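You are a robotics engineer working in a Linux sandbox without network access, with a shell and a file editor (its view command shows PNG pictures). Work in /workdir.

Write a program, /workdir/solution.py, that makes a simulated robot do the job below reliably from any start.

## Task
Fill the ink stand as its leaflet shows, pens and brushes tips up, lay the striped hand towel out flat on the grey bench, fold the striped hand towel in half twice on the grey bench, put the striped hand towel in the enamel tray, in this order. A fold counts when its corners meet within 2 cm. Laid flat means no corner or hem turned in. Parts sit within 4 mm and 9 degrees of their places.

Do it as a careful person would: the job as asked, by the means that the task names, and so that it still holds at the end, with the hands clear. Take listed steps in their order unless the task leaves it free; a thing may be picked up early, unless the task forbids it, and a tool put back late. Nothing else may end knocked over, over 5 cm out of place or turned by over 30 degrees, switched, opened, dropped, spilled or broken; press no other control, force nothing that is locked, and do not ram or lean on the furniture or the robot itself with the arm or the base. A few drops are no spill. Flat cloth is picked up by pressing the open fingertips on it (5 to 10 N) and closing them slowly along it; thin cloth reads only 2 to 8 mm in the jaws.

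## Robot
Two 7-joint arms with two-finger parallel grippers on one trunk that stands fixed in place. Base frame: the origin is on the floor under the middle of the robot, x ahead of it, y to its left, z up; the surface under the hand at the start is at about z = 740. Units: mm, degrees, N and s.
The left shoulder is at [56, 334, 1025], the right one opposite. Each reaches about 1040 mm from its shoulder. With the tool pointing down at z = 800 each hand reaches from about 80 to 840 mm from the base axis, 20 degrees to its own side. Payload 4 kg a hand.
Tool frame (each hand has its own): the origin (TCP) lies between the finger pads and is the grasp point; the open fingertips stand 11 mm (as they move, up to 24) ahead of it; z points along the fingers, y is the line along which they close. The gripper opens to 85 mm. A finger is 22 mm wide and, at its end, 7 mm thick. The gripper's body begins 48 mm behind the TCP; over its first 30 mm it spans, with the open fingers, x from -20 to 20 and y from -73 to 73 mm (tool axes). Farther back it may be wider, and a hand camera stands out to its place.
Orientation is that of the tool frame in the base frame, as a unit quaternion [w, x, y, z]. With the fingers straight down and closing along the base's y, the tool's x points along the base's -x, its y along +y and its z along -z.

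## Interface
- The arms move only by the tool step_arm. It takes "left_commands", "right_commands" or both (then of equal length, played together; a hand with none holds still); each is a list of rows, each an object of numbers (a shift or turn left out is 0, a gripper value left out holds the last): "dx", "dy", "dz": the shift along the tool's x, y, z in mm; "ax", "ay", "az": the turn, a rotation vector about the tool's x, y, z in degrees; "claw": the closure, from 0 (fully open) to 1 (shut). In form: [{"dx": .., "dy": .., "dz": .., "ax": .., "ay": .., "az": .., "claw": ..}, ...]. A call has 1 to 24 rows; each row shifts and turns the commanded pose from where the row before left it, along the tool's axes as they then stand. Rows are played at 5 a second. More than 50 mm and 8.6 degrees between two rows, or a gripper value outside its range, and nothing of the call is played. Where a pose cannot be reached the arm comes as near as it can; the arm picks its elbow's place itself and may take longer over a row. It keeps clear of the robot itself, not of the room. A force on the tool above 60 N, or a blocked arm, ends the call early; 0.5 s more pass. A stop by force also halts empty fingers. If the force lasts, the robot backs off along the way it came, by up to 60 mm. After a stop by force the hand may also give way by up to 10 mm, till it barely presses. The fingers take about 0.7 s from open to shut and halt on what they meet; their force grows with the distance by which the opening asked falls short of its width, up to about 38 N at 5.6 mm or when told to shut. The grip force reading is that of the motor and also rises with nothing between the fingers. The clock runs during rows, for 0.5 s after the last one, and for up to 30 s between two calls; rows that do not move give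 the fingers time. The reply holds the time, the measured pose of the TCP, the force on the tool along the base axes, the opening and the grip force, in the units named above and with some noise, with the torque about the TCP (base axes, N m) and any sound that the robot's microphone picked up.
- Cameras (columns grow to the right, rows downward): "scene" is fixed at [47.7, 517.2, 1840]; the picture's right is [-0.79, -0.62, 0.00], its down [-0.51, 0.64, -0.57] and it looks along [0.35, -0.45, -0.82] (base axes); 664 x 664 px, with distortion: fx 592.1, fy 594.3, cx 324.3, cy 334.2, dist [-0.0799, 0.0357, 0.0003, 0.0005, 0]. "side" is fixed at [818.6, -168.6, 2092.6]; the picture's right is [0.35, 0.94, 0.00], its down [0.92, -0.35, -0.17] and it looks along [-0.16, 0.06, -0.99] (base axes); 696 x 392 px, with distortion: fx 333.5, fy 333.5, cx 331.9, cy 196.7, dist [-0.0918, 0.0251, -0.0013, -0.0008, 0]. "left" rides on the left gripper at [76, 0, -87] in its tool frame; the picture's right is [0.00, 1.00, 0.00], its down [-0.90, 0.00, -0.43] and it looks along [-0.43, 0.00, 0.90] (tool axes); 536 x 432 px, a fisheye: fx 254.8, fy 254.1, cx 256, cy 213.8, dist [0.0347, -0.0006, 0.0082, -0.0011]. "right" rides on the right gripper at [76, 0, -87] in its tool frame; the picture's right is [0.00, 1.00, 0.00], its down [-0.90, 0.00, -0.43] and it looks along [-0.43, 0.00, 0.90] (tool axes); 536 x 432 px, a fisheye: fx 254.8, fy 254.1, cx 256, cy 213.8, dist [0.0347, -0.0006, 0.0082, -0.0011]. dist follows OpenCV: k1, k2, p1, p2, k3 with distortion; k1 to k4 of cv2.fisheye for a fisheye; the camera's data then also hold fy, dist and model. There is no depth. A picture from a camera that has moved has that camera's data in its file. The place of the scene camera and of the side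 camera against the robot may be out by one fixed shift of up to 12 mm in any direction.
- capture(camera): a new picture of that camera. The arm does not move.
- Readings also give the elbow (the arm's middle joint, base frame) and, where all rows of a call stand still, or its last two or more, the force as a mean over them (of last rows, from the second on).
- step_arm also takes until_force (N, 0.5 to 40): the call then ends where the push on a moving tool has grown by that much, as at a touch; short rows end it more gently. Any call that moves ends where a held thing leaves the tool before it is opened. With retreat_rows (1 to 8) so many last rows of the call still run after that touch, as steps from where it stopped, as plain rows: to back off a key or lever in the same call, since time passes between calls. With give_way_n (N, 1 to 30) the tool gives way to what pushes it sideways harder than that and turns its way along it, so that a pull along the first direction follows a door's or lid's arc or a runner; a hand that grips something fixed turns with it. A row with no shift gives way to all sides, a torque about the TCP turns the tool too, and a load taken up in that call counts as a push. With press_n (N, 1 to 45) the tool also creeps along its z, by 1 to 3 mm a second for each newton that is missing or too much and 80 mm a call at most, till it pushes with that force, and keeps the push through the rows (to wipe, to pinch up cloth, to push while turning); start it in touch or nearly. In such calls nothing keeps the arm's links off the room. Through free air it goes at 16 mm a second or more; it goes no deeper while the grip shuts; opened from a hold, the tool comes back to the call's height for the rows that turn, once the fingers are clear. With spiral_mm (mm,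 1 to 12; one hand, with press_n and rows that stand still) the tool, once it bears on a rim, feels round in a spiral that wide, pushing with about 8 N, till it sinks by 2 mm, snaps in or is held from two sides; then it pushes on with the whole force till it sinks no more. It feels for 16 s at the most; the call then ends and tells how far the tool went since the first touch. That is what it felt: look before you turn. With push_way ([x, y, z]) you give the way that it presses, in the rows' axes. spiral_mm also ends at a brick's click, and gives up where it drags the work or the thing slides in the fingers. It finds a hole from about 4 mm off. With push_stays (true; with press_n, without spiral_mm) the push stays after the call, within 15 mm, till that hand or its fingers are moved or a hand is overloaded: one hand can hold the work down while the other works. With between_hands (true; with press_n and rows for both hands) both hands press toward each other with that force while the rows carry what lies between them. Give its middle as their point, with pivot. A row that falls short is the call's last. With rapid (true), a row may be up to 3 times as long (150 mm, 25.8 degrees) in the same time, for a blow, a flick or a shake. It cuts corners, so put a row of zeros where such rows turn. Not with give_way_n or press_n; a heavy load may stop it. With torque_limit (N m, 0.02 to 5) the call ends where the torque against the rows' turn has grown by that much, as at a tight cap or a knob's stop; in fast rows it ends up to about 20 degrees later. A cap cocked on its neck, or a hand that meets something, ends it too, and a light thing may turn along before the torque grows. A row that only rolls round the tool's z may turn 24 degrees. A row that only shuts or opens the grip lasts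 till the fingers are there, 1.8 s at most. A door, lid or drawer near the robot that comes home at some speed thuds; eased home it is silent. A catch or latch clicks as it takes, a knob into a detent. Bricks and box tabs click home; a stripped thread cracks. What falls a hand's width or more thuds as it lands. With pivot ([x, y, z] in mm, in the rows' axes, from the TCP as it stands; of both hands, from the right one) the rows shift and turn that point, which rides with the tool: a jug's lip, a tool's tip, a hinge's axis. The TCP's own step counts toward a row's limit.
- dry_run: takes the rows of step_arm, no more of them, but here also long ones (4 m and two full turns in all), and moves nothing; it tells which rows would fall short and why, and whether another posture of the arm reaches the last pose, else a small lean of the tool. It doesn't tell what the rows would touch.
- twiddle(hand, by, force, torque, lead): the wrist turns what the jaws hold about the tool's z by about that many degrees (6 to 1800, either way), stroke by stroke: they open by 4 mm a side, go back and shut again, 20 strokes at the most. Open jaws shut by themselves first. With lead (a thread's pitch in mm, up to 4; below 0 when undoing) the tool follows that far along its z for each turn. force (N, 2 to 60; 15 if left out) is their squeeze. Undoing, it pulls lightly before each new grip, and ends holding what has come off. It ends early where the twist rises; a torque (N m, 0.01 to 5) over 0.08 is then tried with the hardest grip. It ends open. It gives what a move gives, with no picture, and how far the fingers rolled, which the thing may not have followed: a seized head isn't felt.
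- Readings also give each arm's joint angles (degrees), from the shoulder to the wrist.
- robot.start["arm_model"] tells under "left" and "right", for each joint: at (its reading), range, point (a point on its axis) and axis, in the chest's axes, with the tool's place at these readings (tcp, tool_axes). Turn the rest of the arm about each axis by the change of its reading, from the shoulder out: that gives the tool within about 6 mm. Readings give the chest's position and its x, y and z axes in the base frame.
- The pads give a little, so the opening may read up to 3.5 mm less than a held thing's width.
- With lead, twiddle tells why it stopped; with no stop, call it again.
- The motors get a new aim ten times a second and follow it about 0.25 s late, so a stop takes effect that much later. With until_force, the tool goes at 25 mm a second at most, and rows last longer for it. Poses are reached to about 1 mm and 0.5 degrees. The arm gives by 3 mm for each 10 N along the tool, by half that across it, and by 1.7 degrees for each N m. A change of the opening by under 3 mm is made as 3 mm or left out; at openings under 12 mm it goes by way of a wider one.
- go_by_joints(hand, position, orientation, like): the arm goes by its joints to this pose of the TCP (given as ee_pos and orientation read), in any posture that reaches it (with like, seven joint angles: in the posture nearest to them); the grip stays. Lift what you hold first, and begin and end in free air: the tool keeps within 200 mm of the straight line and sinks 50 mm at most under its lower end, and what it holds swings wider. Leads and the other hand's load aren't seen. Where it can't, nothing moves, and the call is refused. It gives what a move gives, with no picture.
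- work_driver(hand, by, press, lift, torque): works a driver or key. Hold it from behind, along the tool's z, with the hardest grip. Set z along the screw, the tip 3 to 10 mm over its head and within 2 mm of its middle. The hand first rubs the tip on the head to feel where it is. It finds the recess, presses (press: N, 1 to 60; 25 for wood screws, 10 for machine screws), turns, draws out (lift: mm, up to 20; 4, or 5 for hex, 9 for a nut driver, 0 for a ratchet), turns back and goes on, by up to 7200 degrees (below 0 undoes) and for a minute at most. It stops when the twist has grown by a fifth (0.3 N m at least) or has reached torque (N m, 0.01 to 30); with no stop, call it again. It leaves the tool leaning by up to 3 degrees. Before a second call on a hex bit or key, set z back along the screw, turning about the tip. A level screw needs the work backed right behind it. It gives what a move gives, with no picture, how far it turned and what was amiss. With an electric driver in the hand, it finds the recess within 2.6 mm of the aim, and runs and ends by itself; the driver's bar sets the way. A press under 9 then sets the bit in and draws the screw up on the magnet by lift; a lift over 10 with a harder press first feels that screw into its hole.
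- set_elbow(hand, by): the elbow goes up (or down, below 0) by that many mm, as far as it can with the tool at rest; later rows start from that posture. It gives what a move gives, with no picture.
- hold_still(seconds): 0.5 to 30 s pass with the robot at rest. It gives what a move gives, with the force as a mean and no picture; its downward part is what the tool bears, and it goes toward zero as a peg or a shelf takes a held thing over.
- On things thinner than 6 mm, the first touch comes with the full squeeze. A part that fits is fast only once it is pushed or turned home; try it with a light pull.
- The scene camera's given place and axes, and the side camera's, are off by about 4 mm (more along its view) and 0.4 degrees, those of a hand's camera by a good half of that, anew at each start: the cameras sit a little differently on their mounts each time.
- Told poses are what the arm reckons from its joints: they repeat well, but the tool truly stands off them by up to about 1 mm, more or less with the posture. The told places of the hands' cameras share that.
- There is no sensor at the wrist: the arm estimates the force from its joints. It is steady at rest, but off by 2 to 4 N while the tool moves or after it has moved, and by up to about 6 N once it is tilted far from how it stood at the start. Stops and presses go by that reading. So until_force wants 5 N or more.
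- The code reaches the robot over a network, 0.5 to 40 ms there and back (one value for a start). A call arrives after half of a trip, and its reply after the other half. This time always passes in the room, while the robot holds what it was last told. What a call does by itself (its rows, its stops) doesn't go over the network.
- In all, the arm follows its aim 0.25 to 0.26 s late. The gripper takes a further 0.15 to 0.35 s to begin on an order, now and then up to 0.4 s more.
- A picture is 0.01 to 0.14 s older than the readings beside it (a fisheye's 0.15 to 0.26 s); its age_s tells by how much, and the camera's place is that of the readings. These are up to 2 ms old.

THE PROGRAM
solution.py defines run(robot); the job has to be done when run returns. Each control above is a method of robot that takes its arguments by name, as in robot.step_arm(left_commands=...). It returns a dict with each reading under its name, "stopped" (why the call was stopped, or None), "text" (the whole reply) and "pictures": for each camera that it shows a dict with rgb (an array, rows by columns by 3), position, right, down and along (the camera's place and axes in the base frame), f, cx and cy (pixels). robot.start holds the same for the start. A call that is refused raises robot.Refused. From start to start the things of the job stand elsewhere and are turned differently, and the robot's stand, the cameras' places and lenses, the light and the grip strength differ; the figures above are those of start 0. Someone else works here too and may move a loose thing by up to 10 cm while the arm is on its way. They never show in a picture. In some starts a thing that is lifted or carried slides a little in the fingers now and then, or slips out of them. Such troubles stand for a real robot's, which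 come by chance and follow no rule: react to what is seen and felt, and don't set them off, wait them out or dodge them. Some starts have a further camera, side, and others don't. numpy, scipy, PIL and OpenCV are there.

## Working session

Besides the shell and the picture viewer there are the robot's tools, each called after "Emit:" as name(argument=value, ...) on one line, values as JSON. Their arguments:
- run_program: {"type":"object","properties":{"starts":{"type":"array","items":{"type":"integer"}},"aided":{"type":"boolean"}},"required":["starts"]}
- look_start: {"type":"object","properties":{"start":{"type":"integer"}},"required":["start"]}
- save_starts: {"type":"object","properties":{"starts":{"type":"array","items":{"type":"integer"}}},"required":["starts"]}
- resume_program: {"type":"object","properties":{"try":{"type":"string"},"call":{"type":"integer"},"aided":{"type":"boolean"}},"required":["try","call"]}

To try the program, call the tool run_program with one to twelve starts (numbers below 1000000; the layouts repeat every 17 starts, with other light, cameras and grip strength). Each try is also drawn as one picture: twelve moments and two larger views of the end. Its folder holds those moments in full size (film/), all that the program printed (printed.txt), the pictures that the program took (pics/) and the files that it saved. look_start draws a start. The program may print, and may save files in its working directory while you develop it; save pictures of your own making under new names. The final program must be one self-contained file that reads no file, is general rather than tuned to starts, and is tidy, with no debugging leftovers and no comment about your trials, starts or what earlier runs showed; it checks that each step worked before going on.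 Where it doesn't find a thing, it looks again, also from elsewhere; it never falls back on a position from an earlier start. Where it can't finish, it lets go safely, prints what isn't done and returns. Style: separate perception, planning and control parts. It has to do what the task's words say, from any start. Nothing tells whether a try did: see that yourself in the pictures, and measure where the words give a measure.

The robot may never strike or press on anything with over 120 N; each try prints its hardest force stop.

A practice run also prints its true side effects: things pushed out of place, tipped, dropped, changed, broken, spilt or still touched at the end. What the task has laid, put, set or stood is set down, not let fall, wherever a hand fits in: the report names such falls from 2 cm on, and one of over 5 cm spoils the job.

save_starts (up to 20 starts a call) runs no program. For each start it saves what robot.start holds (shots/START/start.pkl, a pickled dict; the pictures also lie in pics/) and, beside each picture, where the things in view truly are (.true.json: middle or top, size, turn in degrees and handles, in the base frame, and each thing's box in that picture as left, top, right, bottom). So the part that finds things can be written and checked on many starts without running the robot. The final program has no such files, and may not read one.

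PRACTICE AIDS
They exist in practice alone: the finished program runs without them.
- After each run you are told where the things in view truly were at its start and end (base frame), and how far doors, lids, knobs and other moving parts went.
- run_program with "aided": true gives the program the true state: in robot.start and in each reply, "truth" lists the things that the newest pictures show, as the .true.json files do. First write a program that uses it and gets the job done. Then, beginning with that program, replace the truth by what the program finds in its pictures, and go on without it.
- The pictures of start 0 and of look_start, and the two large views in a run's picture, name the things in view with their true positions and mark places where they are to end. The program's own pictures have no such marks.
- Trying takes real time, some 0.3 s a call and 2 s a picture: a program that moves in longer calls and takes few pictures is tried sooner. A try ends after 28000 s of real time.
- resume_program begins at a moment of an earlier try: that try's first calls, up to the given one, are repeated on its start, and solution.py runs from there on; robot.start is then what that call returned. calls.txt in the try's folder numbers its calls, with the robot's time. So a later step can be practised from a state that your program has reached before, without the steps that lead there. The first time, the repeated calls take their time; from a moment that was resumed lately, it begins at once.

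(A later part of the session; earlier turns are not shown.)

Emit:
run_program(starts=[17,19,21,24,27,29,30,33,28,25,20,26], aided=true)

```text
start 17: the program ran to its end; ended at 1002 s after 599 calls; force stops 0; side effects: studio towel is still touched; picture: runs/046_start17/film.png
truly, at the start (base frame, mm): ink stand middle [611.0, -91.0, 753.0], turned -88.0 degrees; black ink bottle middle [573.0, 121.0, 767.0], turned 173.0 degrees; red ink bottle middle [510.0, 210.0, 776.0], turned 140.0 degrees; blue ink bottle middle [513.0, 38.0, 767.0], turned 111.0 degrees; rinsing pot middle [354.0, 93.0, 766.0], turned 96.0 degrees; green dip pen middle [400.0, 264.0, 764.0], turned 0.0 degrees; orange dip pen middle [314.0, 264.0, 764.0], turned 0.0 degrees; purple ink brush middle [443.0, 264.0, 764.0], turned 0.0 degrees; yellow ink brush middle [357.0, 264.0, 764.0], turned 0.0 degrees; striped hand towel middle [462.0, -129.0, 759.0], its own corners [[419.0, -226.0, 741.0], [402.0, -89.0, 741.0], [450.0, -117.0, 813.0], [540.0, -206.0, 741.0]], 27% lying open; grey bench top [636.0, -66.0, 740.0], turned -90.0 degrees; towel tray top [411.0, -347.0, 744.0], turned -81.0 degrees; pen board middle [446.0, 264.0, 749.0], turned -90.0 degrees; enamel tray middle [411.0, -347.0, 752.0], turned -81.0 degrees; ink stand leaflet middle [856.0, -69.0, 873.0], turned -80.0 degrees
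truly, at the end (base frame, mm): ink stand middle [619.0, -94.0, 753.0], turned -84.0 degrees; black ink bottle middle [592.0, -13.0, 773.0], turned 96.0 degrees; red ink bottle middle [598.0, -67.0, 773.0], turned 96.0 degrees; blue ink bottle middle [604.0, -120.0, 773.0], turned 96.0 degrees; rinsing pot middle [609.0, -176.0, 772.0], turned 40.0 degrees; green dip pen middle [640.0, -8.0, 821.0], turned -144.0 degrees; orange dip pen middle [646.0, -61.0, 821.0], turned 151.0 degrees; purple ink brush middle [651.0, -115.0, 821.0], turned 157.0 degrees; yellow ink brush middle [634.0, -280.0, 746.0], turned -6.0 degrees; striped hand towel middle [414.0, 187.0, 1106.0], its own corners [[450.0, 211.0, 971.0], [447.0, 211.0, 969.0], [385.0, 138.0, 1104.0], [367.0, 152.0, 1108.0]], 11% lying open; grey bench top [636.0, -66.0, 740.0], turned -90.0 degrees; towel tray top [411.0, -347.0, 744.0], turned -81.0 degrees; pen board middle [446.0, 264.0, 749.0], turned -90.0 degrees

start 19: the program ran to its end; ended at 1000 s after 543 calls; force stops 0; side effects: studio towel is still touched; picture: runs/046_start19/film.png
truly, at the start (base frame, mm): ink stand middle [582.0, -105.0, 753.0], turned -89.0 degrees; black ink bottle middle [495.0, -174.0, 767.0], turned 141.0 degrees; red ink bottle middle [601.0, 122.0, 767.0], turned 116.0 degrees; blue ink bottle middle [451.0, -1.0, 767.0], turned -92.0 degrees; rinsing pot middle [290.0, -40.0, 766.0], turned -84.0 degrees; green dip pen middle [350.0, 214.0, 764.0], turned 0.0 degrees; orange dip pen middle [264.0, 214.0, 764.0], turned 0.0 degrees; purple ink brush middle [393.0, 214.0, 764.0], turned 0.0 degrees; yellow ink brush middle [307.0, 214.0, 764.0], turned 0.0 degrees; striped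 hand towel middle [450.0, -105.0, 763.0], its own corners [[406.0, -195.0, 741.0], [373.0, -61.0, 741.0], [432.0, -48.0, 790.0], [509.0, -147.0, 741.0]], 24% lying open; grey bench top [586.0, -116.0, 740.0], turned -90.0 degrees; towel tray top [396.0, -401.0, 744.0], turned -91.0 degrees; pen board middle [396.0, 214.0, 749.0], turned -90.0 degrees; enamel tray middle [396.0, -401.0, 752.0], turned -91.0 degrees; ink stand leaflet middle [782.0, -113.0, 873.0], turned -101.0 degrees
truly, at the end (base frame, mm): ink stand middle [570.0, -182.0, 753.0], turned -66.0 degrees; black ink bottle middle [519.0, -112.0, 773.0], turned 114.0 degrees; red ink bottle middle [541.0, -161.0, 773.0], turned 114.0 degrees; blue ink bottle middle [563.0, -212.0, 773.0], turned -66.0 degrees; rinsing pot middle [586.0, -262.0, 772.0], turned -102.0 degrees; green dip pen middle [562.0, -93.0, 821.0], turned 113.0 degrees; orange dip pen middle [585.0, -142.0, 821.0], turned 95.0 degrees; purple ink brush middle [607.0, -191.0, 821.0], turned 160.0 degrees; yellow ink brush middle [630.0, -242.0, 821.0], turned 110.0 degrees; striped hand towel middle [400.0, -115.0, 749.0], its own corners [[420.0, 97.0, 741.0], [311.0, -144.0, 750.0], [433.0, -321.0, 789.0], [348.0, -62.0, 743.0]], 44% lying open; grey bench top [586.0, -116.0, 740.0], turned -90.0 degrees; towel tray top [396.0, -401.0, 744.0], turned -91.0 degrees; enamel tray middle [396.0, -401.0, 752.0], turned -91.0 degrees; pen board middle [396.0, 214.0, 749.0], turned -90.0 degrees; ink stand leaflet middle [787.0, -113.0, 873.0], turned -100.0 degrees; yellow t-shirt middle [766.0, -609.0, 772.0], its own corners (two of the hem, then the upper outer ends) [[761.0, -530.0, 741.0], [769.0, -602.0, 741.0], [667.0, -658.0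, 741.0], [842.0, -554.0, 741.0]], the middle of its top edge [743.0, -693.0, 745.0], 20% lying open

start 21: the program ran to its end; ended at 1002 s after 809 calls; force stops 0; side effects: none; picture: runs/046_start21/film.png
truly, at the start (base frame, mm): ink stand middle [629.0, -116.0, 753.0], turned -87.0 degrees; black ink bottle middle [526.0, 335.0, 771.0], turned -30.0 degrees; red ink bottle middle [519.0, -4.0, 767.0], turned 71.0 degrees; blue ink bottle middle [328.0, 55.0, 767.0], turned -20.0 degrees; rinsing pot middle [515.0, 418.0, 766.0], turned 74.0 degrees; green dip pen middle [400.0, 214.0, 764.0], turned 0.0 degrees; orange dip pen middle [314.0, 214.0, 764.0], turned 0.0 degrees; purple ink brush middle [443.0, 214.0, 764.0], turned 0.0 degrees; yellow ink brush middle [357.0, 214.0, 764.0], turned 0.0 degrees; striped hand towel middle [403.0, -103.0, 761.0], its own corners [[358.0, -192.0, 741.0], [338.0, -52.0, 741.0], [359.0, -82.0, 790.0], [483.0, -204.0, 741.0]], 28% lying open; grey bench top [636.0, -116.0, 740.0], turned -90.0 degrees; towel tray top [410.0, -419.0, 744.0], turned -106.0 degrees; pen board middle [446.0, 214.0, 749.0], turned -90.0 degrees; ink stand leaflet middle [867.0, -121.0, 873.0], turned -98.0 degrees; enamel tray middle [410.0, -419.0, 752.0], turned -106.0 degrees
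truly, at the end (base frame, mm): ink stand middle [614.0, -127.0, 753.0], turned -93.0 degrees; black ink bottle middle [600.0, -42.0, 773.0], turned -93.0 degrees; red ink bottle middle [597.0, -96.0, 773.0], turned -3.0 degrees; blue ink bottle middle [595.0, -150.0, 773.0], turned -93.0 degrees; rinsing pot middle [593.0, -206.0, 772.0], turned -18.0 degrees; green dip pen middle [508.0, -264.0, 746.0], turned 180.0 degrees; orange dip pen middle [645.0, -98.0, 821.0], turned 148.0 degrees; purple ink brush middle [494.0, -261.0, 746.0], turned -1.0 degrees; yellow ink brush middle [641.0, -208.0, 821.0], turned 147.0 degrees; striped hand towel middle [403.0, -103.0, 761.0], its own corners [[358.0, -192.0, 741.0], [338.0, -52.0, 741.0], [359.0, -82.0, 790.0], [483.0, -204.0, 741.0]], 28% lying open; grey bench top [636.0, -116.0, 740.0], turned -90.0 degrees; towel tray top [410.0, -419.0, 744.0], turned -106.0 degrees; enamel tray middle [410.0, -419.0, 752.0], turned -106.0 degrees; ink stand leaflet middle [867.0, -121.0, 873.0], turned -98.0 degrees; pen board middle [446.0, 214.0, 749.0], turned -90.0 degrees

start 24: the program ran to its end; ended at 1001 s after 540 calls; force stops 1, the hardest at 60 N; side effects: studio towel is still touched; picture: runs/046_start24/film.png
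truly, at the start (base frame, mm): ink stand middle [574.0, -222.0, 753.0], turned -86.0 degrees; black ink bottle middle [687.0, 35.0, 767.0], turned 56.0 degrees; red ink bottle middle [446.0, 246.0, 767.0], turned 120.0 degrees; blue ink bottle middle [557.0, -28.0, 767.0], turned 144.0 degrees; rinsing pot middle [432.0, -104.0, 766.0], turned 32.0 degrees; green dip pen middle [350.0, 114.0, 764.0], turned 0.0 degrees; orange dip pen middle [264.0, 114.0, 764.0], turned 0.0 degrees; purple ink brush middle [393.0, 114.0, 764.0], turned 0.0 degrees; yellow ink brush middle [307.0, 114.0, 764.0], turned 0.0 degrees; striped hand towel middle [393.0, -174.0, 763.0], its own corners [[365.0, -265.0, 741.0], [336.0, -100.0, 742.0], [425.0, -104.0, 796.0], [490.0, -241.0, 741.0]], 24% lying open; grey bench top [586.0, -216.0, 740.0], turned -90.0 degrees; towel tray top [376.0, -530.0, 744.0], turned -92.0 degrees; pen board middle [396.0, 114.0, 749.0], turned -90.0 degrees; ink stand leaflet middle [818.0, -223.0, 873.0], turned -87.0 degrees; enamel tray middle [376.0, -530.0, 752.0], turned -92.0 degrees
truly, at the end (base frame, mm): ink stand middle [575.0, -225.0, 753.0], turned -86.0 degrees; black ink bottle middle [551.0, -143.0, 773.0], turned -86.0 degrees; red ink bottle middle [554.0, -197.0, 773.0], turned 94.0 degrees; blue ink bottle middle [558.0, -251.0, 773.0], turned 94.0 degrees; rinsing pot middle [562.0, -307.0, 772.0], turned 5.0 degrees; green dip pen middle [599.0, -139.0, 821.0], turned 155.0 degrees; orange dip pen middle [602.0, -193.0, 821.0], turned 154.0 degrees; purple ink brush middle [606.0, -247.0, 821.0], turned 155.0 degrees; yellow ink brush middle [610.0, -303.0, 821.0], turned 154.0 degrees; striped hand towel middle [314.0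, -226.0, 748.0], its own corners [[408.0, -356.0, 741.0], [328.0, -65.0, 750.0], [398.0, -125.0, 741.0], [372.0, -366.0, 744.0]], 42% lying open; grey bench top [586.0, -216.0, 740.0], turned -90.0 degrees; towel tray top [376.0, -530.0, 744.0], turned -92.0 degrees; enamel tray middle [376.0, -530.0, 752.0], turned -92.0 degrees; pen board middle [396.0, 114.0, 749.0], turned -90.0 degrees

start 27: the program ran to its end; ended at 1000 s after 654 calls; force stops 0; side effects: is purple is still touched; picture: runs/046_start27/film.png
truly, at the start (base frame, mm): ink stand middle [568.0, -124.0, 753.0], turned -103.0 degrees; black ink bottle middle [429.0, 71.0, 756.0], turned -97.0 degrees; red ink bottle middle [565.0, 73.0, 767.0], turned -22.0 degrees; blue ink bottle middle [645.0, 75.0, 767.0], turned 1.0 degrees; rinsing pot middle [322.0, -20.0, 766.0], turned -167.0 degrees; green dip pen middle [350.0, 214.0, 764.0], turned 0.0 degrees; orange dip pen middle [264.0, 214.0, 764.0], turned 0.0 degrees; purple ink brush middle [393.0, 214.0, 764.0], turned 0.0 degrees; yellow ink brush middle [307.0, 214.0, 764.0], turned 0.0 degrees; striped hand towel middle [375.0, -88.0, 760.0], its own corners [[294.0, -170.0, 741.0], [292.0, -56.0, 742.0], [444.0, 31.0, 741.0], [443.0, -171.0, 741.0]], 34% lying open; grey bench top [586.0, -116.0, 740.0], turned -90.0 degrees; towel tray top [401.0, -427.0, 744.0], turned -98.0 degrees; pen board middle [396.0, 214.0, 749.0], turned -90.0 degrees; ink stand leaflet middle [790.0, -86.0, 873.0], turned -91.0 degrees; enamel tray middle [401.0, -427.0, 752.0], turned -98.0 degrees
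truly, at the end (base frame, mm): ink stand middle [570.0, -127.0, 753.0], turned -103.0 degrees; black ink bottle middle [571.0, -42.0, 773.0], turned -13.0 degrees; red ink bottle middle [559.0, -94.0, 773.0], turned -103.0 degrees; blue ink bottle middle [546.0, -146.0, 773.0], turned -13.0 degrees; rinsing pot middle [535.0, -202.0, 772.0], turned 137.0 degrees; green dip pen middle [617.0, -52.0, 821.0], turned 136.0 degrees; orange dip pen middle [605.0, -105.0, 821.0], turned 139.0 degrees; purple ink brush middle [443.0, -168.0, 759.0], turned -179.0 degrees; yellow ink brush middle [581.0, -212.0, 821.0], turned 137.0 degrees; striped hand towel middle [290.0, -178.0, 759.0], its own corners [[276.0, -274.0, 742.0], [266.0, -199.0, 741.0], [377.0, -177.0, 742.0], [317.0, -209.0, 745.0]], 21% lying open; grey bench top [586.0, -116.0, 740.0], turned -90.0 degrees; towel tray top [401.0, -427.0, 744.0], turned -98.0 degrees; enamel tray middle [401.0, -427.0, 752.0], turned -98.0 degrees; ink stand leaflet middle [790.0, -86.0, 873.0], turned -91.0 degrees; pen board middle [396.0, 214.0, 749.0], turned -90.0 degrees

start 29: the program ran to its end; ended at 1001 s after 637 calls; force stops 0; side effects: is orange is still touched; picture: runs/046_start29/film.png
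truly, at the start (base frame, mm): ink stand middle [623.0, -165.0, 753.0], turned -69.0 degrees; black ink bottle middle [591.0, 140.0, 776.0], turned 116.0 degrees; red ink bottle middle [540.0, 236.0, 776.0], turned -74.0 degrees; blue ink bottle middle [592.0, -7.0, 767.0], turned -11.0 degrees; rinsing pot middle [654.0, 29.0, 766.0], turned 82.0 degrees; green dip pen middle [400.0, 164.0, 764.0], turned 0.0 degrees; orange dip pen middle [314.0, 164.0, 764.0], turned 0.0 degrees; purple ink brush middle [443.0, 164.0, 764.0], turned 0.0 degrees; yellow ink brush middle [357.0, 164.0, 764.0], turned 0.0 degrees; striped hand towel middle [462.0, -104.0, 760.0], its own corners [[391.0, -171.0, 741.0], [400.0, -34.0, 741.0], [478.0, -16.0, 762.0], [504.0, -235.0, 742.0]], 33% lying open; grey bench top [636.0, -166.0, 740.0], turned -90.0 degrees; towel tray top [420.0, -460.0, 744.0], turned -103.0 degrees; pen board middle [446.0, 164.0, 749.0], turned -90.0 degrees
truly, at the end (base frame, mm): ink stand middle [616.0, -165.0, 753.0], turned -71.0 degrees; black ink bottle middle [571.0, -91.0, 773.0], turned 109.0 degrees; red ink bottle middle [589.0, -142.0, 773.0], turned -161.0 degrees; blue ink bottle middle [607.0, -194.0, 773.0], turned 19.0 degrees; rinsing pot middle [626.0, -247.0, 772.0], turned 71.0 degrees; green dip pen middle [616.0, -76.0, 821.0], turned 108.0 degrees; orange dip pen middle [522.0, -197.0, 866.0], turned -159.0 degrees; purple ink brush middle [653.0, -177.0, 821.0], turned -86.0 degrees; yellow ink brush middle [357.0, 164.0, 764.0], turned 0.0 degrees; striped hand towel middle [338.0, -200.0, 759.0], its own corners [[399.0, -207.0, 741.0], [396.0, -218.0, 747.0], [402.0, -218.0, 751.0], [342.0, -186.0, 778.0]], 19% lying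 open; grey bench top [636.0, -166.0, 740.0], turned -90.0 degrees; towel tray top [420.0, -460.0, 744.0], turned -103.0 degrees; ink stand leaflet middle [844.0, -142.0, 873.0], turned -94.0 degrees; enamel tray middle [420.0, -460.0, 752.0], turned -103.0 degrees; pen board middle [446.0, 164.0, 749.0], turned -90.0 degrees

start 30: the program ran to its end; ended at 1004 s after 619 calls; force stops 0; side effects: is purple is still touched; picture: runs/046_start30/film.png
truly, at the start (base frame, mm): ink stand middle [580.0, -144.0, 753.0], turned -93.0 degrees; red ink bottle middle [375.0, 297.0, 767.0], turned 40.0 degrees; blue ink bottle middle [456.0, -1.0, 767.0], turned -131.0 degrees; rinsing pot middle [632.0, 158.0, 766.0], turned 169.0 degrees; green dip pen middle [350.0, 164.0, 764.0], turned 0.0 degrees; orange dip pen middle [264.0, 164.0, 764.0], turned 0.0 degrees; purple ink brush middle [393.0, 164.0, 764.0], turned 0.0 degrees; yellow ink brush middle [307.0, 164.0, 764.0], turned 0.0 degrees; striped hand towel middle [461.0, -130.0, 768.0], its own corners [[425.0, -220.0, 741.0], [385.0, -85.0, 741.0], [462.0, -99.0, 831.0], [542.0, -191.0, 767.0]], 27% lying open; grey bench top [586.0, -166.0, 740.0], turned -90.0 degrees; towel tray top [382.0, -476.0, 744.0], turned -62.0 degrees; pen board middle [396.0, 164.0, 749.0], turned -90.0 degrees; ink stand leaflet middle [811.0, -136.0, 873.0], turned -76.0 degrees
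truly, at the end (base frame, mm): ink stand middle [579.0, -147.0, 753.0], turned -94.0 degrees; black ink bottle middle [498.0, -127.0, 767.0], turned 168.0 degrees; red ink bottle middle [563.0, -116.0, 773.0], turned -4.0 degrees; blue ink bottle middle [559.0, -169.0, 773.0], turned 176.0 degrees; rinsing pot middle [555.0, -225.0, 772.0], turned 103.0 degrees; green dip pen middle [615.0, -66.0, 821.0], turned 145.0 degrees; orange dip pen middle [611.0, -120.0, 821.0], turned 146.0 degrees; purple ink brush middle [478.0, -137.0, 866.0], turned -148.0 degrees; yellow ink brush middle [603.0, -229.0, 821.0], turned 136.0 degrees; striped hand towel middle [360.0, -28.0, 765.0], its own corners [[272.0, 10.0, 741.0], [341.0, 49.0, 741.0], [370.0, -110.0, 741.0], [314.0, -47.0, 747.0]], 19% lying open; grey bench top [586.0, -166.0, 740.0], turned -90.0 degrees; towel tray top [382.0, -476.0, 744.0], turned -62.0 degrees; ink stand leaflet middle [811.0, -136.0, 873.0], turned -76.0 degrees; pen board middle [396.0, 164.0, 749.0], turned -90.0 degrees; enamel tray middle [382.0, -476.0, 752.0], turned -62.0 degrees

start 33: the program ran to its end; ended at 1004 s after 642 calls; force stops 0; side effects: is purple is still touched; picture: runs/046_start33/film.png
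truly, at the start (base frame, mm): ink stand middle [594.0, -109.0, 753.0], turned -92.0 degrees; black ink bottle middle [471.0, -50.0, 767.0], turned 148.0 degrees; red ink bottle middle [723.0, 132.0, 767.0], turned 99.0 degrees; blue ink bottle middle [621.0, 173.0, 767.0], turned -66.0 degrees; rinsing pot middle [463.0, 31.0, 766.0], turned -92.0 degrees; green dip pen middle [350.0, 214.0, 764.0], turned 0.0 degrees; orange dip pen middle [264.0, 214.0, 764.0], turned 0.0 degrees; purple ink brush middle [393.0, 214.0, 764.0], turned 0.0 degrees; yellow ink brush middle [307.0, 214.0, 764.0], turned 0.0 degrees; striped hand towel middle [456.0, -114.0, 762.0], its own corners [[435.0, -197.0, 742.0], [389.0, -49.0, 741.0], [417.0, -168.0, 794.0], [546.0, -171.0, 766.0]], 21% lying open; grey bench top [586.0, -116.0, 740.0], turned -90.0 degrees; towel tray top [362.0, -401.0, 744.0], turned -92.0 degrees; pen board middle [396.0, 214.0, 749.0], turned -90.0 degrees; ink stand leaflet middle [808.0, -145.0, 873.0], turned -89.0 degrees; enamel tray middle [362.0, -401.0, 752.0], turned -92.0 degrees
truly, at the end (base frame, mm): ink stand middle [592.0, -122.0, 753.0], turned -95.0 degrees; black ink bottle middle [582.0, -36.0, 773.0], turned 85.0 degrees; red ink bottle middle [577.0, -90.0, 773.0], turned -95.0 degrees; blue ink bottle middle [572.0, -144.0, 773.0], turned 175.0 degrees; rinsing pot middle [567.0, -200.0, 772.0], turned -143.0 degrees; green dip pen middle [630.0, -41.0, 821.0], turned 144.0 degrees; orange dip pen middle [625.0, -95.0, 821.0], turned 145.0 degrees; purple ink brush middle [495.0, -114.0, 865.0], turned -95.0 degrees; yellow ink brush middle [616.0, -208.0, 821.0], turned 168.0 degrees; striped hand towel middle [320.0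, -132.0, 760.0], its own corners [[272.0, -208.0, 741.0], [288.0, -136.0, 741.0], [289.0, -184.0, 778.0], [365.0, -185.0, 741.0]], 16% lying open; grey bench top [586.0, -116.0, 740.0], turned -90.0 degrees; towel tray top [362.0, -401.0, 744.0], turned -92.0 degrees; ink stand leaflet middle [808.0, -145.0, 873.0], turned -89.0 degrees; enamel tray middle [362.0, -401.0, 752.0], turned -92.0 degrees; pen board middle [396.0, 214.0, 749.0], turned -90.0 degrees

start 28: the program ran to its end; ended at 1002 s after 674 calls; force stops 0; side effects: is purple is still touched; picture: runs/046_start28/film.png
truly, at the start (base frame, mm): ink stand middle [573.0, -140.0, 753.0], turned -103.0 degrees; black ink bottle middle [708.0, 122.0, 767.0], turned 176.0 degrees; red ink bottle middle [535.0, 140.0, 776.0], turned -122.0 degrees; blue ink bottle middle [587.0, 68.0, 767.0], turned 63.0 degrees; rinsing pot middle [325.0, 352.0, 766.0], turned -106.0 degrees; green dip pen middle [350.0, 214.0, 764.0], turned 0.0 degrees; orange dip pen middle [264.0, 214.0, 764.0], turned 0.0 degrees; purple ink brush middle [393.0, 214.0, 764.0], turned 0.0 degrees; yellow ink brush middle [307.0, 214.0, 764.0], turned 0.0 degrees; striped hand towel middle [353.0, -84.0, 760.0], its own corners [[292.0, -169.0, 742.0], [297.0, -38.0, 741.0], [370.0, -78.0, 821.0], [424.0, -144.0, 741.0]], 26% lying open; grey bench top [586.0, -116.0, 740.0], turned -90.0 degrees; towel tray top [357.0, -412.0, 744.0], turned -80.0 degrees; ink stand leaflet middle [799.0, -137.0, 873.0], turned -101.0 degrees; pen board middle [396.0, 214.0, 749.0], turned -90.0 degrees
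truly, at the end (base frame, mm): ink stand middle [571.0, -107.0, 753.0], turned -105.0 degrees; black ink bottle middle [576.0, -22.0, 773.0], turned 75.0 degrees; red ink bottle middle [561.0, -74.0, 773.0], turned 165.0 degrees; blue ink bottle middle [548.0, -125.0, 773.0], turned -15.0 degrees; rinsing pot middle [533.0, -181.0, 772.0], turned 165.0 degrees; green dip pen middle [622.0, -34.0, 821.0], turned 129.0 degrees; orange dip pen middle [608.0, -86.0, 821.0], turned 135.0 degrees; purple ink brush middle [476.0, 25.0, 1011.0], turned 157.0 degrees; yellow ink brush middle [579.0, -192.0, 821.0], turned 138.0 degrees; striped hand towel middle [353.0, -84.0, 760.0], its own corners [[292.0, -169.0, 742.0], [297.0, -38.0, 741.0], [370.0, -78.0, 821.0], [424.0, -144.0, 741.0]], 26% lying open; grey bench top [586.0, -116.0, 740.0], turned -90.0 degrees; towel tray top [357.0, -412.0, 744.0], turned -80.0 degrees; pen board middle [396.0, 214.0, 749.0], turned -90.0 degrees; ink stand leaflet middle [799.0, -137.0, 873.0], turned -101.0 degrees

start 25: the program ran to its end; ended at 1002 s after 702 calls; force stops 0; side effects: is green is still touched; is yellow is still touched; picture: runs/046_start25/film.png
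truly, at the start (base frame, mm): ink stand middle [688.0, -97.0, 753.0], turned -109.0 degrees; black ink bottle middle [626.0, 167.0, 776.0], turned 43.0 degrees; red ink bottle middle [747.0, 168.0, 767.0], turned 107.0 degrees; blue ink bottle middle [570.0, 14.0, 767.0], turned -106.0 degrees; rinsing pot middle [509.0, 58.0, 766.0], turned -49.0 degrees; green dip pen middle [450.0, 214.0, 764.0], turned 0.0 degrees; orange dip pen middle [364.0, 214.0, 764.0], turned 0.0 degrees; purple ink brush middle [493.0, 214.0, 764.0], turned 0.0 degrees; yellow ink brush middle [407.0, 214.0, 764.0], turned 0.0 degrees; striped hand towel middle [506.0, -53.0, 758.0], its own corners [[443.0, -141.0, 742.0], [441.0, 3.0, 741.0], [492.0, -75.0, 795.0], [589.0, -147.0, 741.0]], 29% lying open; grey bench top [686.0, -116.0, 740.0], turned -90.0 degrees; towel tray top [464.0, -421.0, 744.0], turned -87.0 degrees; pen board middle [496.0, 214.0, 749.0], turned -90.0 degrees
truly, at the end (base frame, mm): ink stand middle [685.0, -97.0, 753.0], turned -108.0 degrees; black ink bottle middle [557.0, -87.0, 767.0], turned 30.0 degrees; red ink bottle middle [677.0, -63.0, 773.0], turned 72.0 degrees; blue ink bottle middle [661.0, -114.0, 773.0], turned -108.0 degrees; rinsing pot middle [643.0, -169.0, 772.0], turned -113.0 degrees; green dip pen middle [444.0, 8.0, 927.0], turned 2.0 degrees; orange dip pen middle [723.0, -78.0, 821.0], turned 88.0 degrees; purple ink brush middle [706.0, -130.0, 821.0], turned 102.0 degrees; yellow ink brush middle [444.0, 9.0, 938.0], turned 1.0 degrees; striped hand towel middle [414.0, -156.0, 763.0], its own corners [[280.0, -183.0, 742.0], [460.0, -120.0, 741.0], [384.0, -184.0, 774.0], [452.0, -224.0, 741.0]], 19% lying open; grey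 bench top [686.0, -116.0, 740.0], turned -90.0 degrees; towel tray top [464.0, -421.0, 744.0], turned -87.0 degrees; pen board middle [496.0, 214.0, 749.0], turned -90.0 degrees

start 20: the program ran to its end; ended at 1002 s after 666 calls; force stops 0; side effects: is purple is still touched; picture: runs/046_start20/film.png
truly, at the start (base frame, mm): ink stand middle [569.0, -115.0, 753.0], turned -81.0 degrees; black ink bottle middle [601.0, 91.0, 767.0], turned -55.0 degrees; red ink bottle middle [404.0, -17.0, 767.0], turned -155.0 degrees; blue ink bottle middle [585.0, 317.0, 767.0], turned -38.0 degrees; rinsing pot middle [276.0, -66.0, 766.0], turned -177.0 degrees; green dip pen middle [350.0, 214.0, 764.0], turned 0.0 degrees; orange dip pen middle [264.0, 214.0, 764.0], turned 0.0 degrees; purple ink brush middle [393.0, 214.0, 764.0], turned 0.0 degrees; yellow ink brush middle [307.0, 214.0, 764.0], turned 0.0 degrees; striped hand towel middle [433.0, -120.0, 761.0], its own corners [[373.0, -206.0, 743.0], [366.0, -68.0, 741.0], [447.0, -57.0, 805.0], [507.0, -225.0, 741.0]], 30% lying open; grey bench top [586.0, -116.0, 740.0], turned -90.0 degrees; towel tray top [356.0, -421.0, 744.0], turned -91.0 degrees; pen board middle [396.0, 214.0, 749.0], turned -90.0 degrees; ink stand leaflet middle [787.0, -122.0, 873.0], turned -91.0 degrees; enamel tray middle [356.0, -421.0, 752.0], turned -91.0 degrees
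truly, at the end (base frame, mm): ink stand middle [570.0, -119.0, 753.0], turned -81.0 degrees; black ink bottle middle [539.0, -38.0, 773.0], turned -81.0 degrees; red ink bottle middle [547.0, -92.0, 773.0], turned -171.0 degrees; blue ink bottle middle [556.0, -146.0, 773.0], turned -81.0 degrees; rinsing pot middle [565.0, -201.0, 772.0], turned 146.0 degrees; green dip pen middle [586.0, -31.0, 821.0], turned 98.0 degrees; orange dip pen middle [594.0, -85.0, 821.0], turned 160.0 degrees; purple ink brush middle [428.0, -133.0, 746.0], turned 180.0 degrees; yellow ink brush middle [612.0, -194.0, 821.0], turned 128.0 degrees; striped hand towel middle [622.0, -452.0, 759.0], its own corners [[532.0, -455.0, 741.0], [569.0, -449.0, 757.0], [728.0, -424.0, 750.0], [618.0, -460.0, 741.0]], 21% lying open; grey bench top [586.0, -116.0, 740.0], turned -90.0 degrees; towel tray top [356.0, -421.0, 744.0], turned -91.0 degrees; enamel tray middle [356.0, -421.0, 752.0], turned -91.0 degrees; pen board middle [396.0, 214.0, 749.0], turned -90.0 degrees; ink stand leaflet middle [787.0, -122.0, 873.0], turned -91.0 degrees

start 26: the program ran to its end; ended at 1010 s after 539 calls; force stops 0; side effects: studio towel is still touched; picture: runs/046_start26/film.png
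truly, at the start (base frame, mm): ink stand middle [560.0, -227.0, 753.0], turned -87.0 degrees; black ink bottle middle [508.0, 185.0, 776.0], turned -24.0 degrees; red ink bottle middle [551.0, -45.0, 767.0], turned -92.0 degrees; blue ink bottle middle [470.0, -67.0, 767.0], turned 56.0 degrees; rinsing pot middle [342.0, -33.0, 766.0], turned 155.0 degrees; green dip pen middle [350.0, 114.0, 764.0], turned 0.0 degrees; orange dip pen middle [264.0, 114.0, 764.0], turned 0.0 degrees; purple ink brush middle [393.0, 114.0, 764.0], turned 0.0 degrees; yellow ink brush middle [307.0, 114.0, 764.0], turned 0.0 degrees; striped hand towel middle [393.0, -183.0, 760.0], its own corners [[328.0, -261.0, 743.0], [337.0, -117.0, 741.0], [404.0, -105.0, 771.0], [469.0, -263.0, 743.0]], 25% lying open; grey bench top [586.0, -216.0, 740.0], turned -90.0 degrees; towel tray top [384.0, -496.0, 744.0], turned -101.0 degrees; pen board middle [396.0, 114.0, 749.0], turned -90.0 degrees; enamel tray middle [384.0, -496.0, 752.0], turned -101.0 degrees; ink stand leaflet middle [824.0, -202.0, 873.0], turned -90.0 degrees
truly, at the end (base frame, mm): ink stand middle [560.0, -219.0, 753.0], turned -88.0 degrees; black ink bottle middle [540.0, -136.0, 773.0], turned -88.0 degrees; red ink bottle middle [542.0, -190.0, 773.0], turned -88.0 degrees; blue ink bottle middle [544.0, -244.0, 773.0], turned 2.0 degrees; rinsing pot middle [544.0, -300.0, 772.0], turned 112.0 degrees; green dip pen middle [588.0, -135.0, 821.0], turned 152.0 degrees; orange dip pen middle [590.0, -188.0, 821.0], turned 150.0 degrees; purple ink brush middle [591.0, -242.0, 821.0], turned 152.0 degrees; yellow ink brush middle [593.0, -298.0, 821.0], turned 152.0 degrees; striped hand towel middle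 [375.0, -288.0, 756.0], its own corners [[432.0, -331.0, 745.0], [409.0, -103.0, 741.0], [300.0, -137.0, 741.0], [342.0, -435.0, 779.0]], 44% lying open; grey bench top [586.0, -216.0, 740.0], turned -90.0 degrees; towel tray top [384.0, -496.0, 744.0], turned -101.0 degrees; enamel tray middle [384.0, -496.0, 752.0], turned -101.0 degrees; pen board middle [396.0, 114.0, 749.0], turned -90.0 degrees
```

```bash
cd /workdir; for d in runs/046_*; do echo "== $d"; grep '^\* \(STAND\|TOWEL\|CHECK\|PARK\|LIMIT\|CRASH\|again\|REFUSED\|not seated\)\|fold seen' $d/log.txt | cut -c1-170; done
```

```text
== runs/046_start17
* REFUSED go_by_joints it found no way there; nothing moved
* REFUSED go_by_joints it found no way there; nothing moved
* REFUSED go_by_joints it found no way there; nothing moved
* REFUSED go_by_joints it found no way there; nothing moved
* REFUSED go_by_joints it found no way there; nothing moved
* REFUSED go_by_joints it found no way there; nothing moved
* REFUSED go_by_joints it found no way there; nothing moved
* REFUSED go_by_joints it found no way there; nothing moved
* REFUSED go_by_joints it found no way there; nothing moved
* REFUSED go_by_joints it found no way there; nothing moved
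* REFUSED go_by_joints it found no way there; nothing moved
* REFUSED go_by_joints it found no way there; nothing moved
* REFUSED go_by_joints it found no way there; nothing moved
* REFUSED go_by_joints it found no way there; nothing moved
* REFUSED go_by_joints it found no way there; nothing moved
* REFUSED go_by_joints it found no way there; nothing moved
* REFUSED go_by_joints it found no way there; nothing moved
* REFUSED go_by_joints it found no way there; nothing moved
* REFUSED go_by_joints it found no way there; nothing moved
* REFUSED go_by_joints it found no way there; nothing moved
* REFUSED go_by_joints it found no way there; nothing moved
* REFUSED go_by_joints it found no way there; nothing moved
* STAND UNFINISHED not in the ink stand: yellow ink brush
* #520 t870 fold seen area 0.51 [359.  -25.9] 0.5 264.7 180.0 96.9 meet [252 259   4  12 263 248] x [22 23 21 26] | open 0.54 top 8 z [2 1 2 3]
* #534 t907 fold seen area 0.27 [337.3 -25.9] 0.5 184.9 137.9 95.0 meet [13  5  4 19  8 17] x [29 25 22 41] | open 0.27 top 17 z [1 3 6 6]
* again
* LIMIT
== runs/046_start19
* STAND DONE t486
* LIMIT
== runs/046_start20
* REFUSED go_by_joints it found no way there; nothing moved
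* REFUSED go_by_joints it found no way there; nothing moved
* REFUSED go_by_joints it found no way there; nothing moved
* REFUSED go_by_joints it found no way there; nothing moved
* REFUSED go_by_joints it found no way there; nothing moved
* REFUSED go_by_joints it found no way there; nothing moved
* REFUSED go_by_joints it found no way there; nothing moved
* REFUSED go_by_joints it found no way there; nothing moved
* REFUSED go_by_joints it found no way there; nothing moved
* REFUSED go_by_joints it found no way there; nothing moved
* REFUSED go_by_joints it found no way there; nothing moved
* REFUSED go_by_joints it found no way there; nothing moved
* REFUSED go_by_joints it found no way there; nothing moved
* REFUSED go_by_joints it found no way there; nothing moved
* REFUSED go_by_joints it found no way there; nothing moved
* REFUSED go_by_joints it found no way there; nothing moved
* REFUSED go_by_joints it found no way there; nothing moved
* REFUSED go_by_joints it found no way there; nothing moved
* REFUSED go_by_joints it found no way there; nothing moved
* REFUSED go_by_joints it found no way there; nothing moved
* REFUSED go_by_joints it found no way there; nothing moved
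* REFUSED go_by_joints it found no way there; nothing moved
* REFUSED go_by_joints it found no way there; nothing moved
* REFUSED go_by_joints it found no way there; nothing moved
* REFUSED go_by_joints it found no way there; nothing moved
* REFUSED go_by_joints it found no way there; nothing moved
* REFUSED go_by_joints it found no way there; nothing moved
* REFUSED go_by_joints it found no way there; nothing moved
* REFUSED go_by_joints it found no way there; nothing moved
* REFUSED go_by_joints it found no way there; nothing moved
* REFUSED go_by_joints it found no way there; nothing moved
* REFUSED go_by_joints it found no way there; nothing moved
* REFUSED go_by_joints it found no way there; nothing moved
* REFUSED go_by_joints it found no way there; nothing moved
* REFUSED go_by_joints it found no way there; nothing moved
* REFUSED go_by_joints it found no way there; nothing moved
* REFUSED go_by_joints it found no way there; nothing moved
* REFUSED go_by_joints it found no way there; nothing moved
* REFUSED go_by_joints it found no way there; nothing moved
* REFUSED go_by_joints it found no way there; nothing moved
* REFUSED go_by_joints it found no way there; nothing moved
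* REFUSED go_by_joints it found no way there; nothing moved
* REFUSED go_by_joints it found no way there; nothing moved
* REFUSED go_by_joints it found no way there; nothing moved
* REFUSED go_by_joints it found no way there; nothing moved
* REFUSED go_by_joints it found no way there; nothing moved
* LIMIT
== runs/046_start21
* REFUSED go_by_joints it found no way there; nothing moved
* REFUSED go_by_joints it found no way there; nothing moved
* REFUSED go_by_joints it found no way there; nothing moved
* REFUSED go_by_joints it found no way there; nothing moved
* REFUSED go_by_joints it found no way there; nothing moved
* REFUSED go_by_joints it found no way there; nothing moved
* REFUSED go_by_joints it found no way there; nothing moved
* REFUSED go_by_joints it found no way there; nothing moved
* REFUSED go_by_joints it found no way there; nothing moved
* REFUSED go_by_joints it found no way there; nothing moved
* REFUSED go_by_joints it found no way there; nothing moved
* REFUSED go_by_joints it found no way there; nothing moved
* REFUSED go_by_joints it found no way there; nothing moved
* REFUSED go_by_joints it found no way there; nothing moved
* REFUSED go_by_joints it found no way there; nothing moved
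* REFUSED go_by_joints it found no way there; nothing moved
* REFUSED go_by_joints it found no way there; nothing moved
* REFUSED go_by_joints it found no way there; nothing moved
* REFUSED go_by_joints it found no way there; nothing moved
* REFUSED go_by_joints it found no way there; nothing moved
* REFUSED go_by_joints it found no way there; nothing moved
* REFUSED go_by_joints it found no way there; nothing moved
* REFUSED go_by_joints it found no way there; nothing moved
* REFUSED go_by_joints it found no way there; nothing moved
* REFUSED go_by_joints it found no way there; nothing moved
* REFUSED go_by_joints it found no way there; nothing moved
* REFUSED go_by_joints it found no way there; nothing moved
* REFUSED go_by_joints it found no way there; nothing moved
* REFUSED go_by_joints it found no way there; nothing moved
* REFUSED go_by_joints it found no way there; nothing moved
* REFUSED go_by_joints it found no way there; nothing moved
* REFUSED go_by_joints it found no way there; nothing moved
* REFUSED go_by_joints it found no way there; nothing moved
* REFUSED go_by_joints it found no way there; nothing moved
* LIMIT
== runs/046_start24
* REFUSED go_by_joints it found no way there; nothing moved
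* REFUSED go_by_joints it found no way there; nothing moved
* REFUSED go_by_joints it found no way there; nothing moved
* REFUSED go_by_joints it found no way there; nothing moved
* STAND DONE t464
* #422 t740 fold seen area 0.50 [ 307.  -211.3] -0.3 262.0 179.1 97.4 meet [256 255   7   7 262 249] x [23 22 22 24] | open 0.54 top 10 z [2 1 4 8]
* again
* LIMIT
== runs/046_start25
* REFUSED go_by_joints it found no way there; nothing moved
* REFUSED go_by_joints it found no way there; nothing moved
* REFUSED go_by_joints it found no way there; nothing moved
* REFUSED go_by_joints it found no way there; nothing moved
* REFUSED go_by_joints it found no way there; nothing moved
* REFUSED go_by_joints it found no way there; nothing moved
* REFUSED go_by_joints it found no way there; nothing moved
* REFUSED go_by_joints it found no way there; nothing moved
* REFUSED go_by_joints it found no way there; nothing moved
* REFUSED go_by_joints it found no way there; nothing moved
* REFUSED go_by_joints it found no way there; nothing moved
* REFUSED go_by_joints it found no way there; nothing moved
* REFUSED go_by_joints it found no way there; nothing moved
* REFUSED go_by_joints it found no way there; nothing moved
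* REFUSED go_by_joints it found no way there; nothing moved
* REFUSED go_by_joints it found no way there; nothing moved
* REFUSED go_by_joints it found no way there; nothing moved
* REFUSED go_by_joints it found no way there; nothing moved
* REFUSED go_by_joints it found no way there; nothing moved
* REFUSED go_by_joints it found no way there; nothing moved
* REFUSED go_by_joints it found no way there; nothing moved
* REFUSED go_by_joints it found no way there; nothing moved
* REFUSED go_by_joints it found no way there; nothing moved
* REFUSED go_by_joints it found no way there; nothing moved
* REFUSED go_by_joints it found no way there; nothing moved
* REFUSED go_by_joints it found no way there; nothing moved
* REFUSED go_by_joints it found no way there; nothing moved
* REFUSED go_by_joints it found no way there; nothing moved
* REFUSED go_by_joints it found no way there; nothing moved
* REFUSED go_by_joints it found no way there; nothing moved
* REFUSED go_by_joints it found no way there; nothing moved
* REFUSED go_by_joints it found no way there; nothing moved
* REFUSED go_by_joints it found no way there; nothing moved
* REFUSED go_by_joints it found no way there; nothing moved
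* REFUSED go_by_joints it found no way there; nothing moved
* REFUSED go_by_joints it found no way there; nothing moved
* REFUSED go_by_joints it found no way there; nothing moved
* REFUSED go_by_joints it found no way there; nothing moved
* REFUSED go_by_joints it found no way there; nothing moved
* REFUSED go_by_joints it found no way there; nothing moved
* REFUSED go_by_joints it found no way there; nothing moved
* REFUSED go_by_joints it found no way there; nothing moved
* REFUSED go_by_joints it found no way there; nothing moved
* REFUSED go_by_joints it found no way there; nothing moved
* REFUSED go_by_joints it found no way there; nothing moved
* REFUSED go_by_joints it found no way there; nothing moved
* REFUSED go_by_joints it found no way there; nothing moved
* REFUSED go_by_joints it found no way there; nothing moved
* LIMIT
== runs/046_start26
* REFUSED go_by_joints it found no way there; nothing moved
* REFUSED go_by_joints it found no way there; nothing moved
* STAND DONE t345
* LIMIT
== runs/046_start27
* REFUSED go_by_joints it found no way there; nothing moved
* REFUSED go_by_joints it found no way there; nothing moved
* REFUSED go_by_joints it found no way there; nothing moved
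* REFUSED go_by_joints it found no way there; nothing moved
* REFUSED go_by_joints it found no way there; nothing moved
* REFUSED go_by_joints it found no way there; nothing moved
* REFUSED go_by_joints it found no way there; nothing moved
* REFUSED go_by_joints it found no way there; nothing moved
* REFUSED go_by_joints it found no way there; nothing moved
* REFUSED go_by_joints it found no way there; nothing moved
* REFUSED go_by_joints it found no way there; nothing moved
* REFUSED go_by_joints it found no way there; nothing moved
* REFUSED go_by_joints it found no way there; nothing moved
* REFUSED go_by_joints it found no way there; nothing moved
* REFUSED go_by_joints it found no way there; nothing moved
* REFUSED go_by_joints it found no way there; nothing moved
* REFUSED go_by_joints it found no way there; nothing moved
* REFUSED go_by_joints it found no way there; nothing moved
* REFUSED go_by_joints it found no way there; nothing moved
* REFUSED go_by_joints it found no way there; nothing moved
* REFUSED go_by_joints it found no way there; nothing moved
* REFUSED go_by_joints it found no way there; nothing moved
* REFUSED go_by_joints it found no way there; nothing moved
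* REFUSED go_by_joints it found no way there; nothing moved
* REFUSED go_by_joints it found no way there; nothing moved
* REFUSED go_by_joints it found no way there; nothing moved
* REFUSED go_by_joints it found no way there; nothing moved
* REFUSED go_by_joints it found no way there; nothing moved
* REFUSED go_by_joints it found no way there; nothing moved
* REFUSED go_by_joints it found no way there; nothing moved
* REFUSED go_by_joints it found no way there; nothing moved
* REFUSED go_by_joints it found no way there; nothing moved
* LIMIT
== runs/046_start28
* REFUSED go_by_joints it found no way there; nothing moved
* REFUSED go_by_joints it found no way there; nothing moved
* REFUSED go_by_joints it found no way there; nothing moved
* REFUSED go_by_joints it found no way there; nothing moved
* REFUSED go_by_joints it found no way there; nothing moved
* REFUSED go_by_joints it found no way there; nothing moved
* REFUSED go_by_joints it found no way there; nothing moved
* REFUSED go_by_joints it found no way there; nothing moved
* REFUSED go_by_joints it found no way there; nothing moved
* REFUSED go_by_joints it found no way there; nothing moved
* REFUSED go_by_joints it found no way there; nothing moved
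* REFUSED go_by_joints it found no way there; nothing moved
* REFUSED go_by_joints it found no way there; nothing moved
* REFUSED go_by_joints it found no way there; nothing moved
* REFUSED go_by_joints it found no way there; nothing moved
* REFUSED go_by_joints it found no way there; nothing moved
* REFUSED go_by_joints it found no way there; nothing moved
* REFUSED go_by_joints it found no way there; nothing moved
* REFUSED go_by_joints it found no way there; nothing moved
* REFUSED go_by_joints it found no way there; nothing moved
* REFUSED go_by_joints it found no way there; nothing moved
* REFUSED go_by_joints it found no way there; nothing moved
* REFUSED go_by_joints it found no way there; nothing moved
* REFUSED go_by_joints it found no way there; nothing moved
* REFUSED go_by_joints it found no way there; nothing moved
* REFUSED go_by_joints it found no way there; nothing moved
* REFUSED go_by_joints it found no way there; nothing moved
* REFUSED go_by_joints it found no way there; nothing moved
* REFUSED go_by_joints it found no way there; nothing moved
* REFUSED go_by_joints it found no way there; nothing moved
* REFUSED go_by_joints it found no way there; nothing moved
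* REFUSED go_by_joints it found no way there; nothing moved
* REFUSED go_by_joints it found no way there; nothing moved
* REFUSED go_by_joints it found no way there; nothing moved
* LIMIT
== runs/046_start29
* REFUSED go_by_joints it found no way there; nothing moved
* REFUSED go_by_joints it found no way there; nothing moved
* REFUSED go_by_joints it found no way there; nothing moved
* REFUSED go_by_joints it found no way there; nothing moved
* REFUSED go_by_joints it found no way there; nothing moved
* REFUSED go_by_joints it found no way there; nothing moved
* REFUSED go_by_joints it found no way there; nothing moved
* REFUSED go_by_joints it found no way there; nothing moved
* REFUSED go_by_joints it found no way there; nothing moved
* REFUSED go_by_joints it found no way there; nothing moved
* REFUSED go_by_joints it found no way there; nothing moved
* REFUSED go_by_joints it found no way there; nothing moved
* REFUSED go_by_joints it found no way there; nothing moved
* REFUSED go_by_joints it found no way there; nothing moved
* REFUSED go_by_joints it found no way there; nothing moved
* REFUSED go_by_joints it found no way there; nothing moved
* REFUSED go_by_joints it found no way there; nothing moved
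* REFUSED go_by_joints it found no way there; nothing moved
* REFUSED go_by_joints it found no way there; nothing moved
* REFUSED go_by_joints it found no way there; nothing moved
* REFUSED go_by_joints it found no way there; nothing moved
* REFUSED go_by_joints it found no way there; nothing moved
* REFUSED go_by_joints it found no way there; nothing moved
* LIMIT
== runs/046_start30
* REFUSED go_by_joints it found no way there; nothing moved
* REFUSED go_by_joints it found no way there; nothing moved
* REFUSED go_by_joints it found no way there; nothing moved
* REFUSED go_by_joints it found no way there; nothing moved
* REFUSED go_by_joints it found no way there; nothing moved
* REFUSED go_by_joints it found no way there; nothing moved
* REFUSED go_by_joints it found no way there; nothing moved
* REFUSED go_by_joints it found no way there; nothing moved
* REFUSED go_by_joints it found no way there; nothing moved
* REFUSED go_by_joints it found no way there; nothing moved
* REFUSED go_by_joints it found no way there; nothing moved
* REFUSED go_by_joints it found no way there; nothing moved
* REFUSED go_by_joints it found no way there; nothing moved
* REFUSED go_by_joints it found no way there; nothing moved
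* REFUSED go_by_joints it found no way there; nothing moved
* REFUSED go_by_joints it found no way there; nothing moved
* REFUSED go_by_joints it found no way there; nothing moved
* REFUSED go_by_joints it found no way there; nothing moved
* LIMIT
== runs/046_start33
* REFUSED go_by_joints it found no way there; nothing moved
* REFUSED go_by_joints it found no way there; nothing moved
* REFUSED go_by_joints it found no way there; nothing moved
* REFUSED go_by_joints it found no way there; nothing moved
* REFUSED go_by_joints it found no way there; nothing moved
* REFUSED go_by_joints it found no way there; nothing moved
* REFUSED go_by_joints it found no way there; nothing moved
* REFUSED go_by_joints it found no way there; nothing moved
* REFUSED go_by_joints it found no way there; nothing moved
* REFUSED go_by_joints it found no way there; nothing moved
* REFUSED go_by_joints it found no way there; nothing moved
* REFUSED go_by_joints it found no way there; nothing moved
* REFUSED go_by_joints it found no way there; nothing moved
* REFUSED go_by_joints it found no way there; nothing moved
* REFUSED go_by_joints it found no way there; nothing moved
* REFUSED go_by_joints it found no way there; nothing moved
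* REFUSED go_by_joints it found no way there; nothing moved
* REFUSED go_by_joints it found no way there; nothing moved
* LIMIT
```

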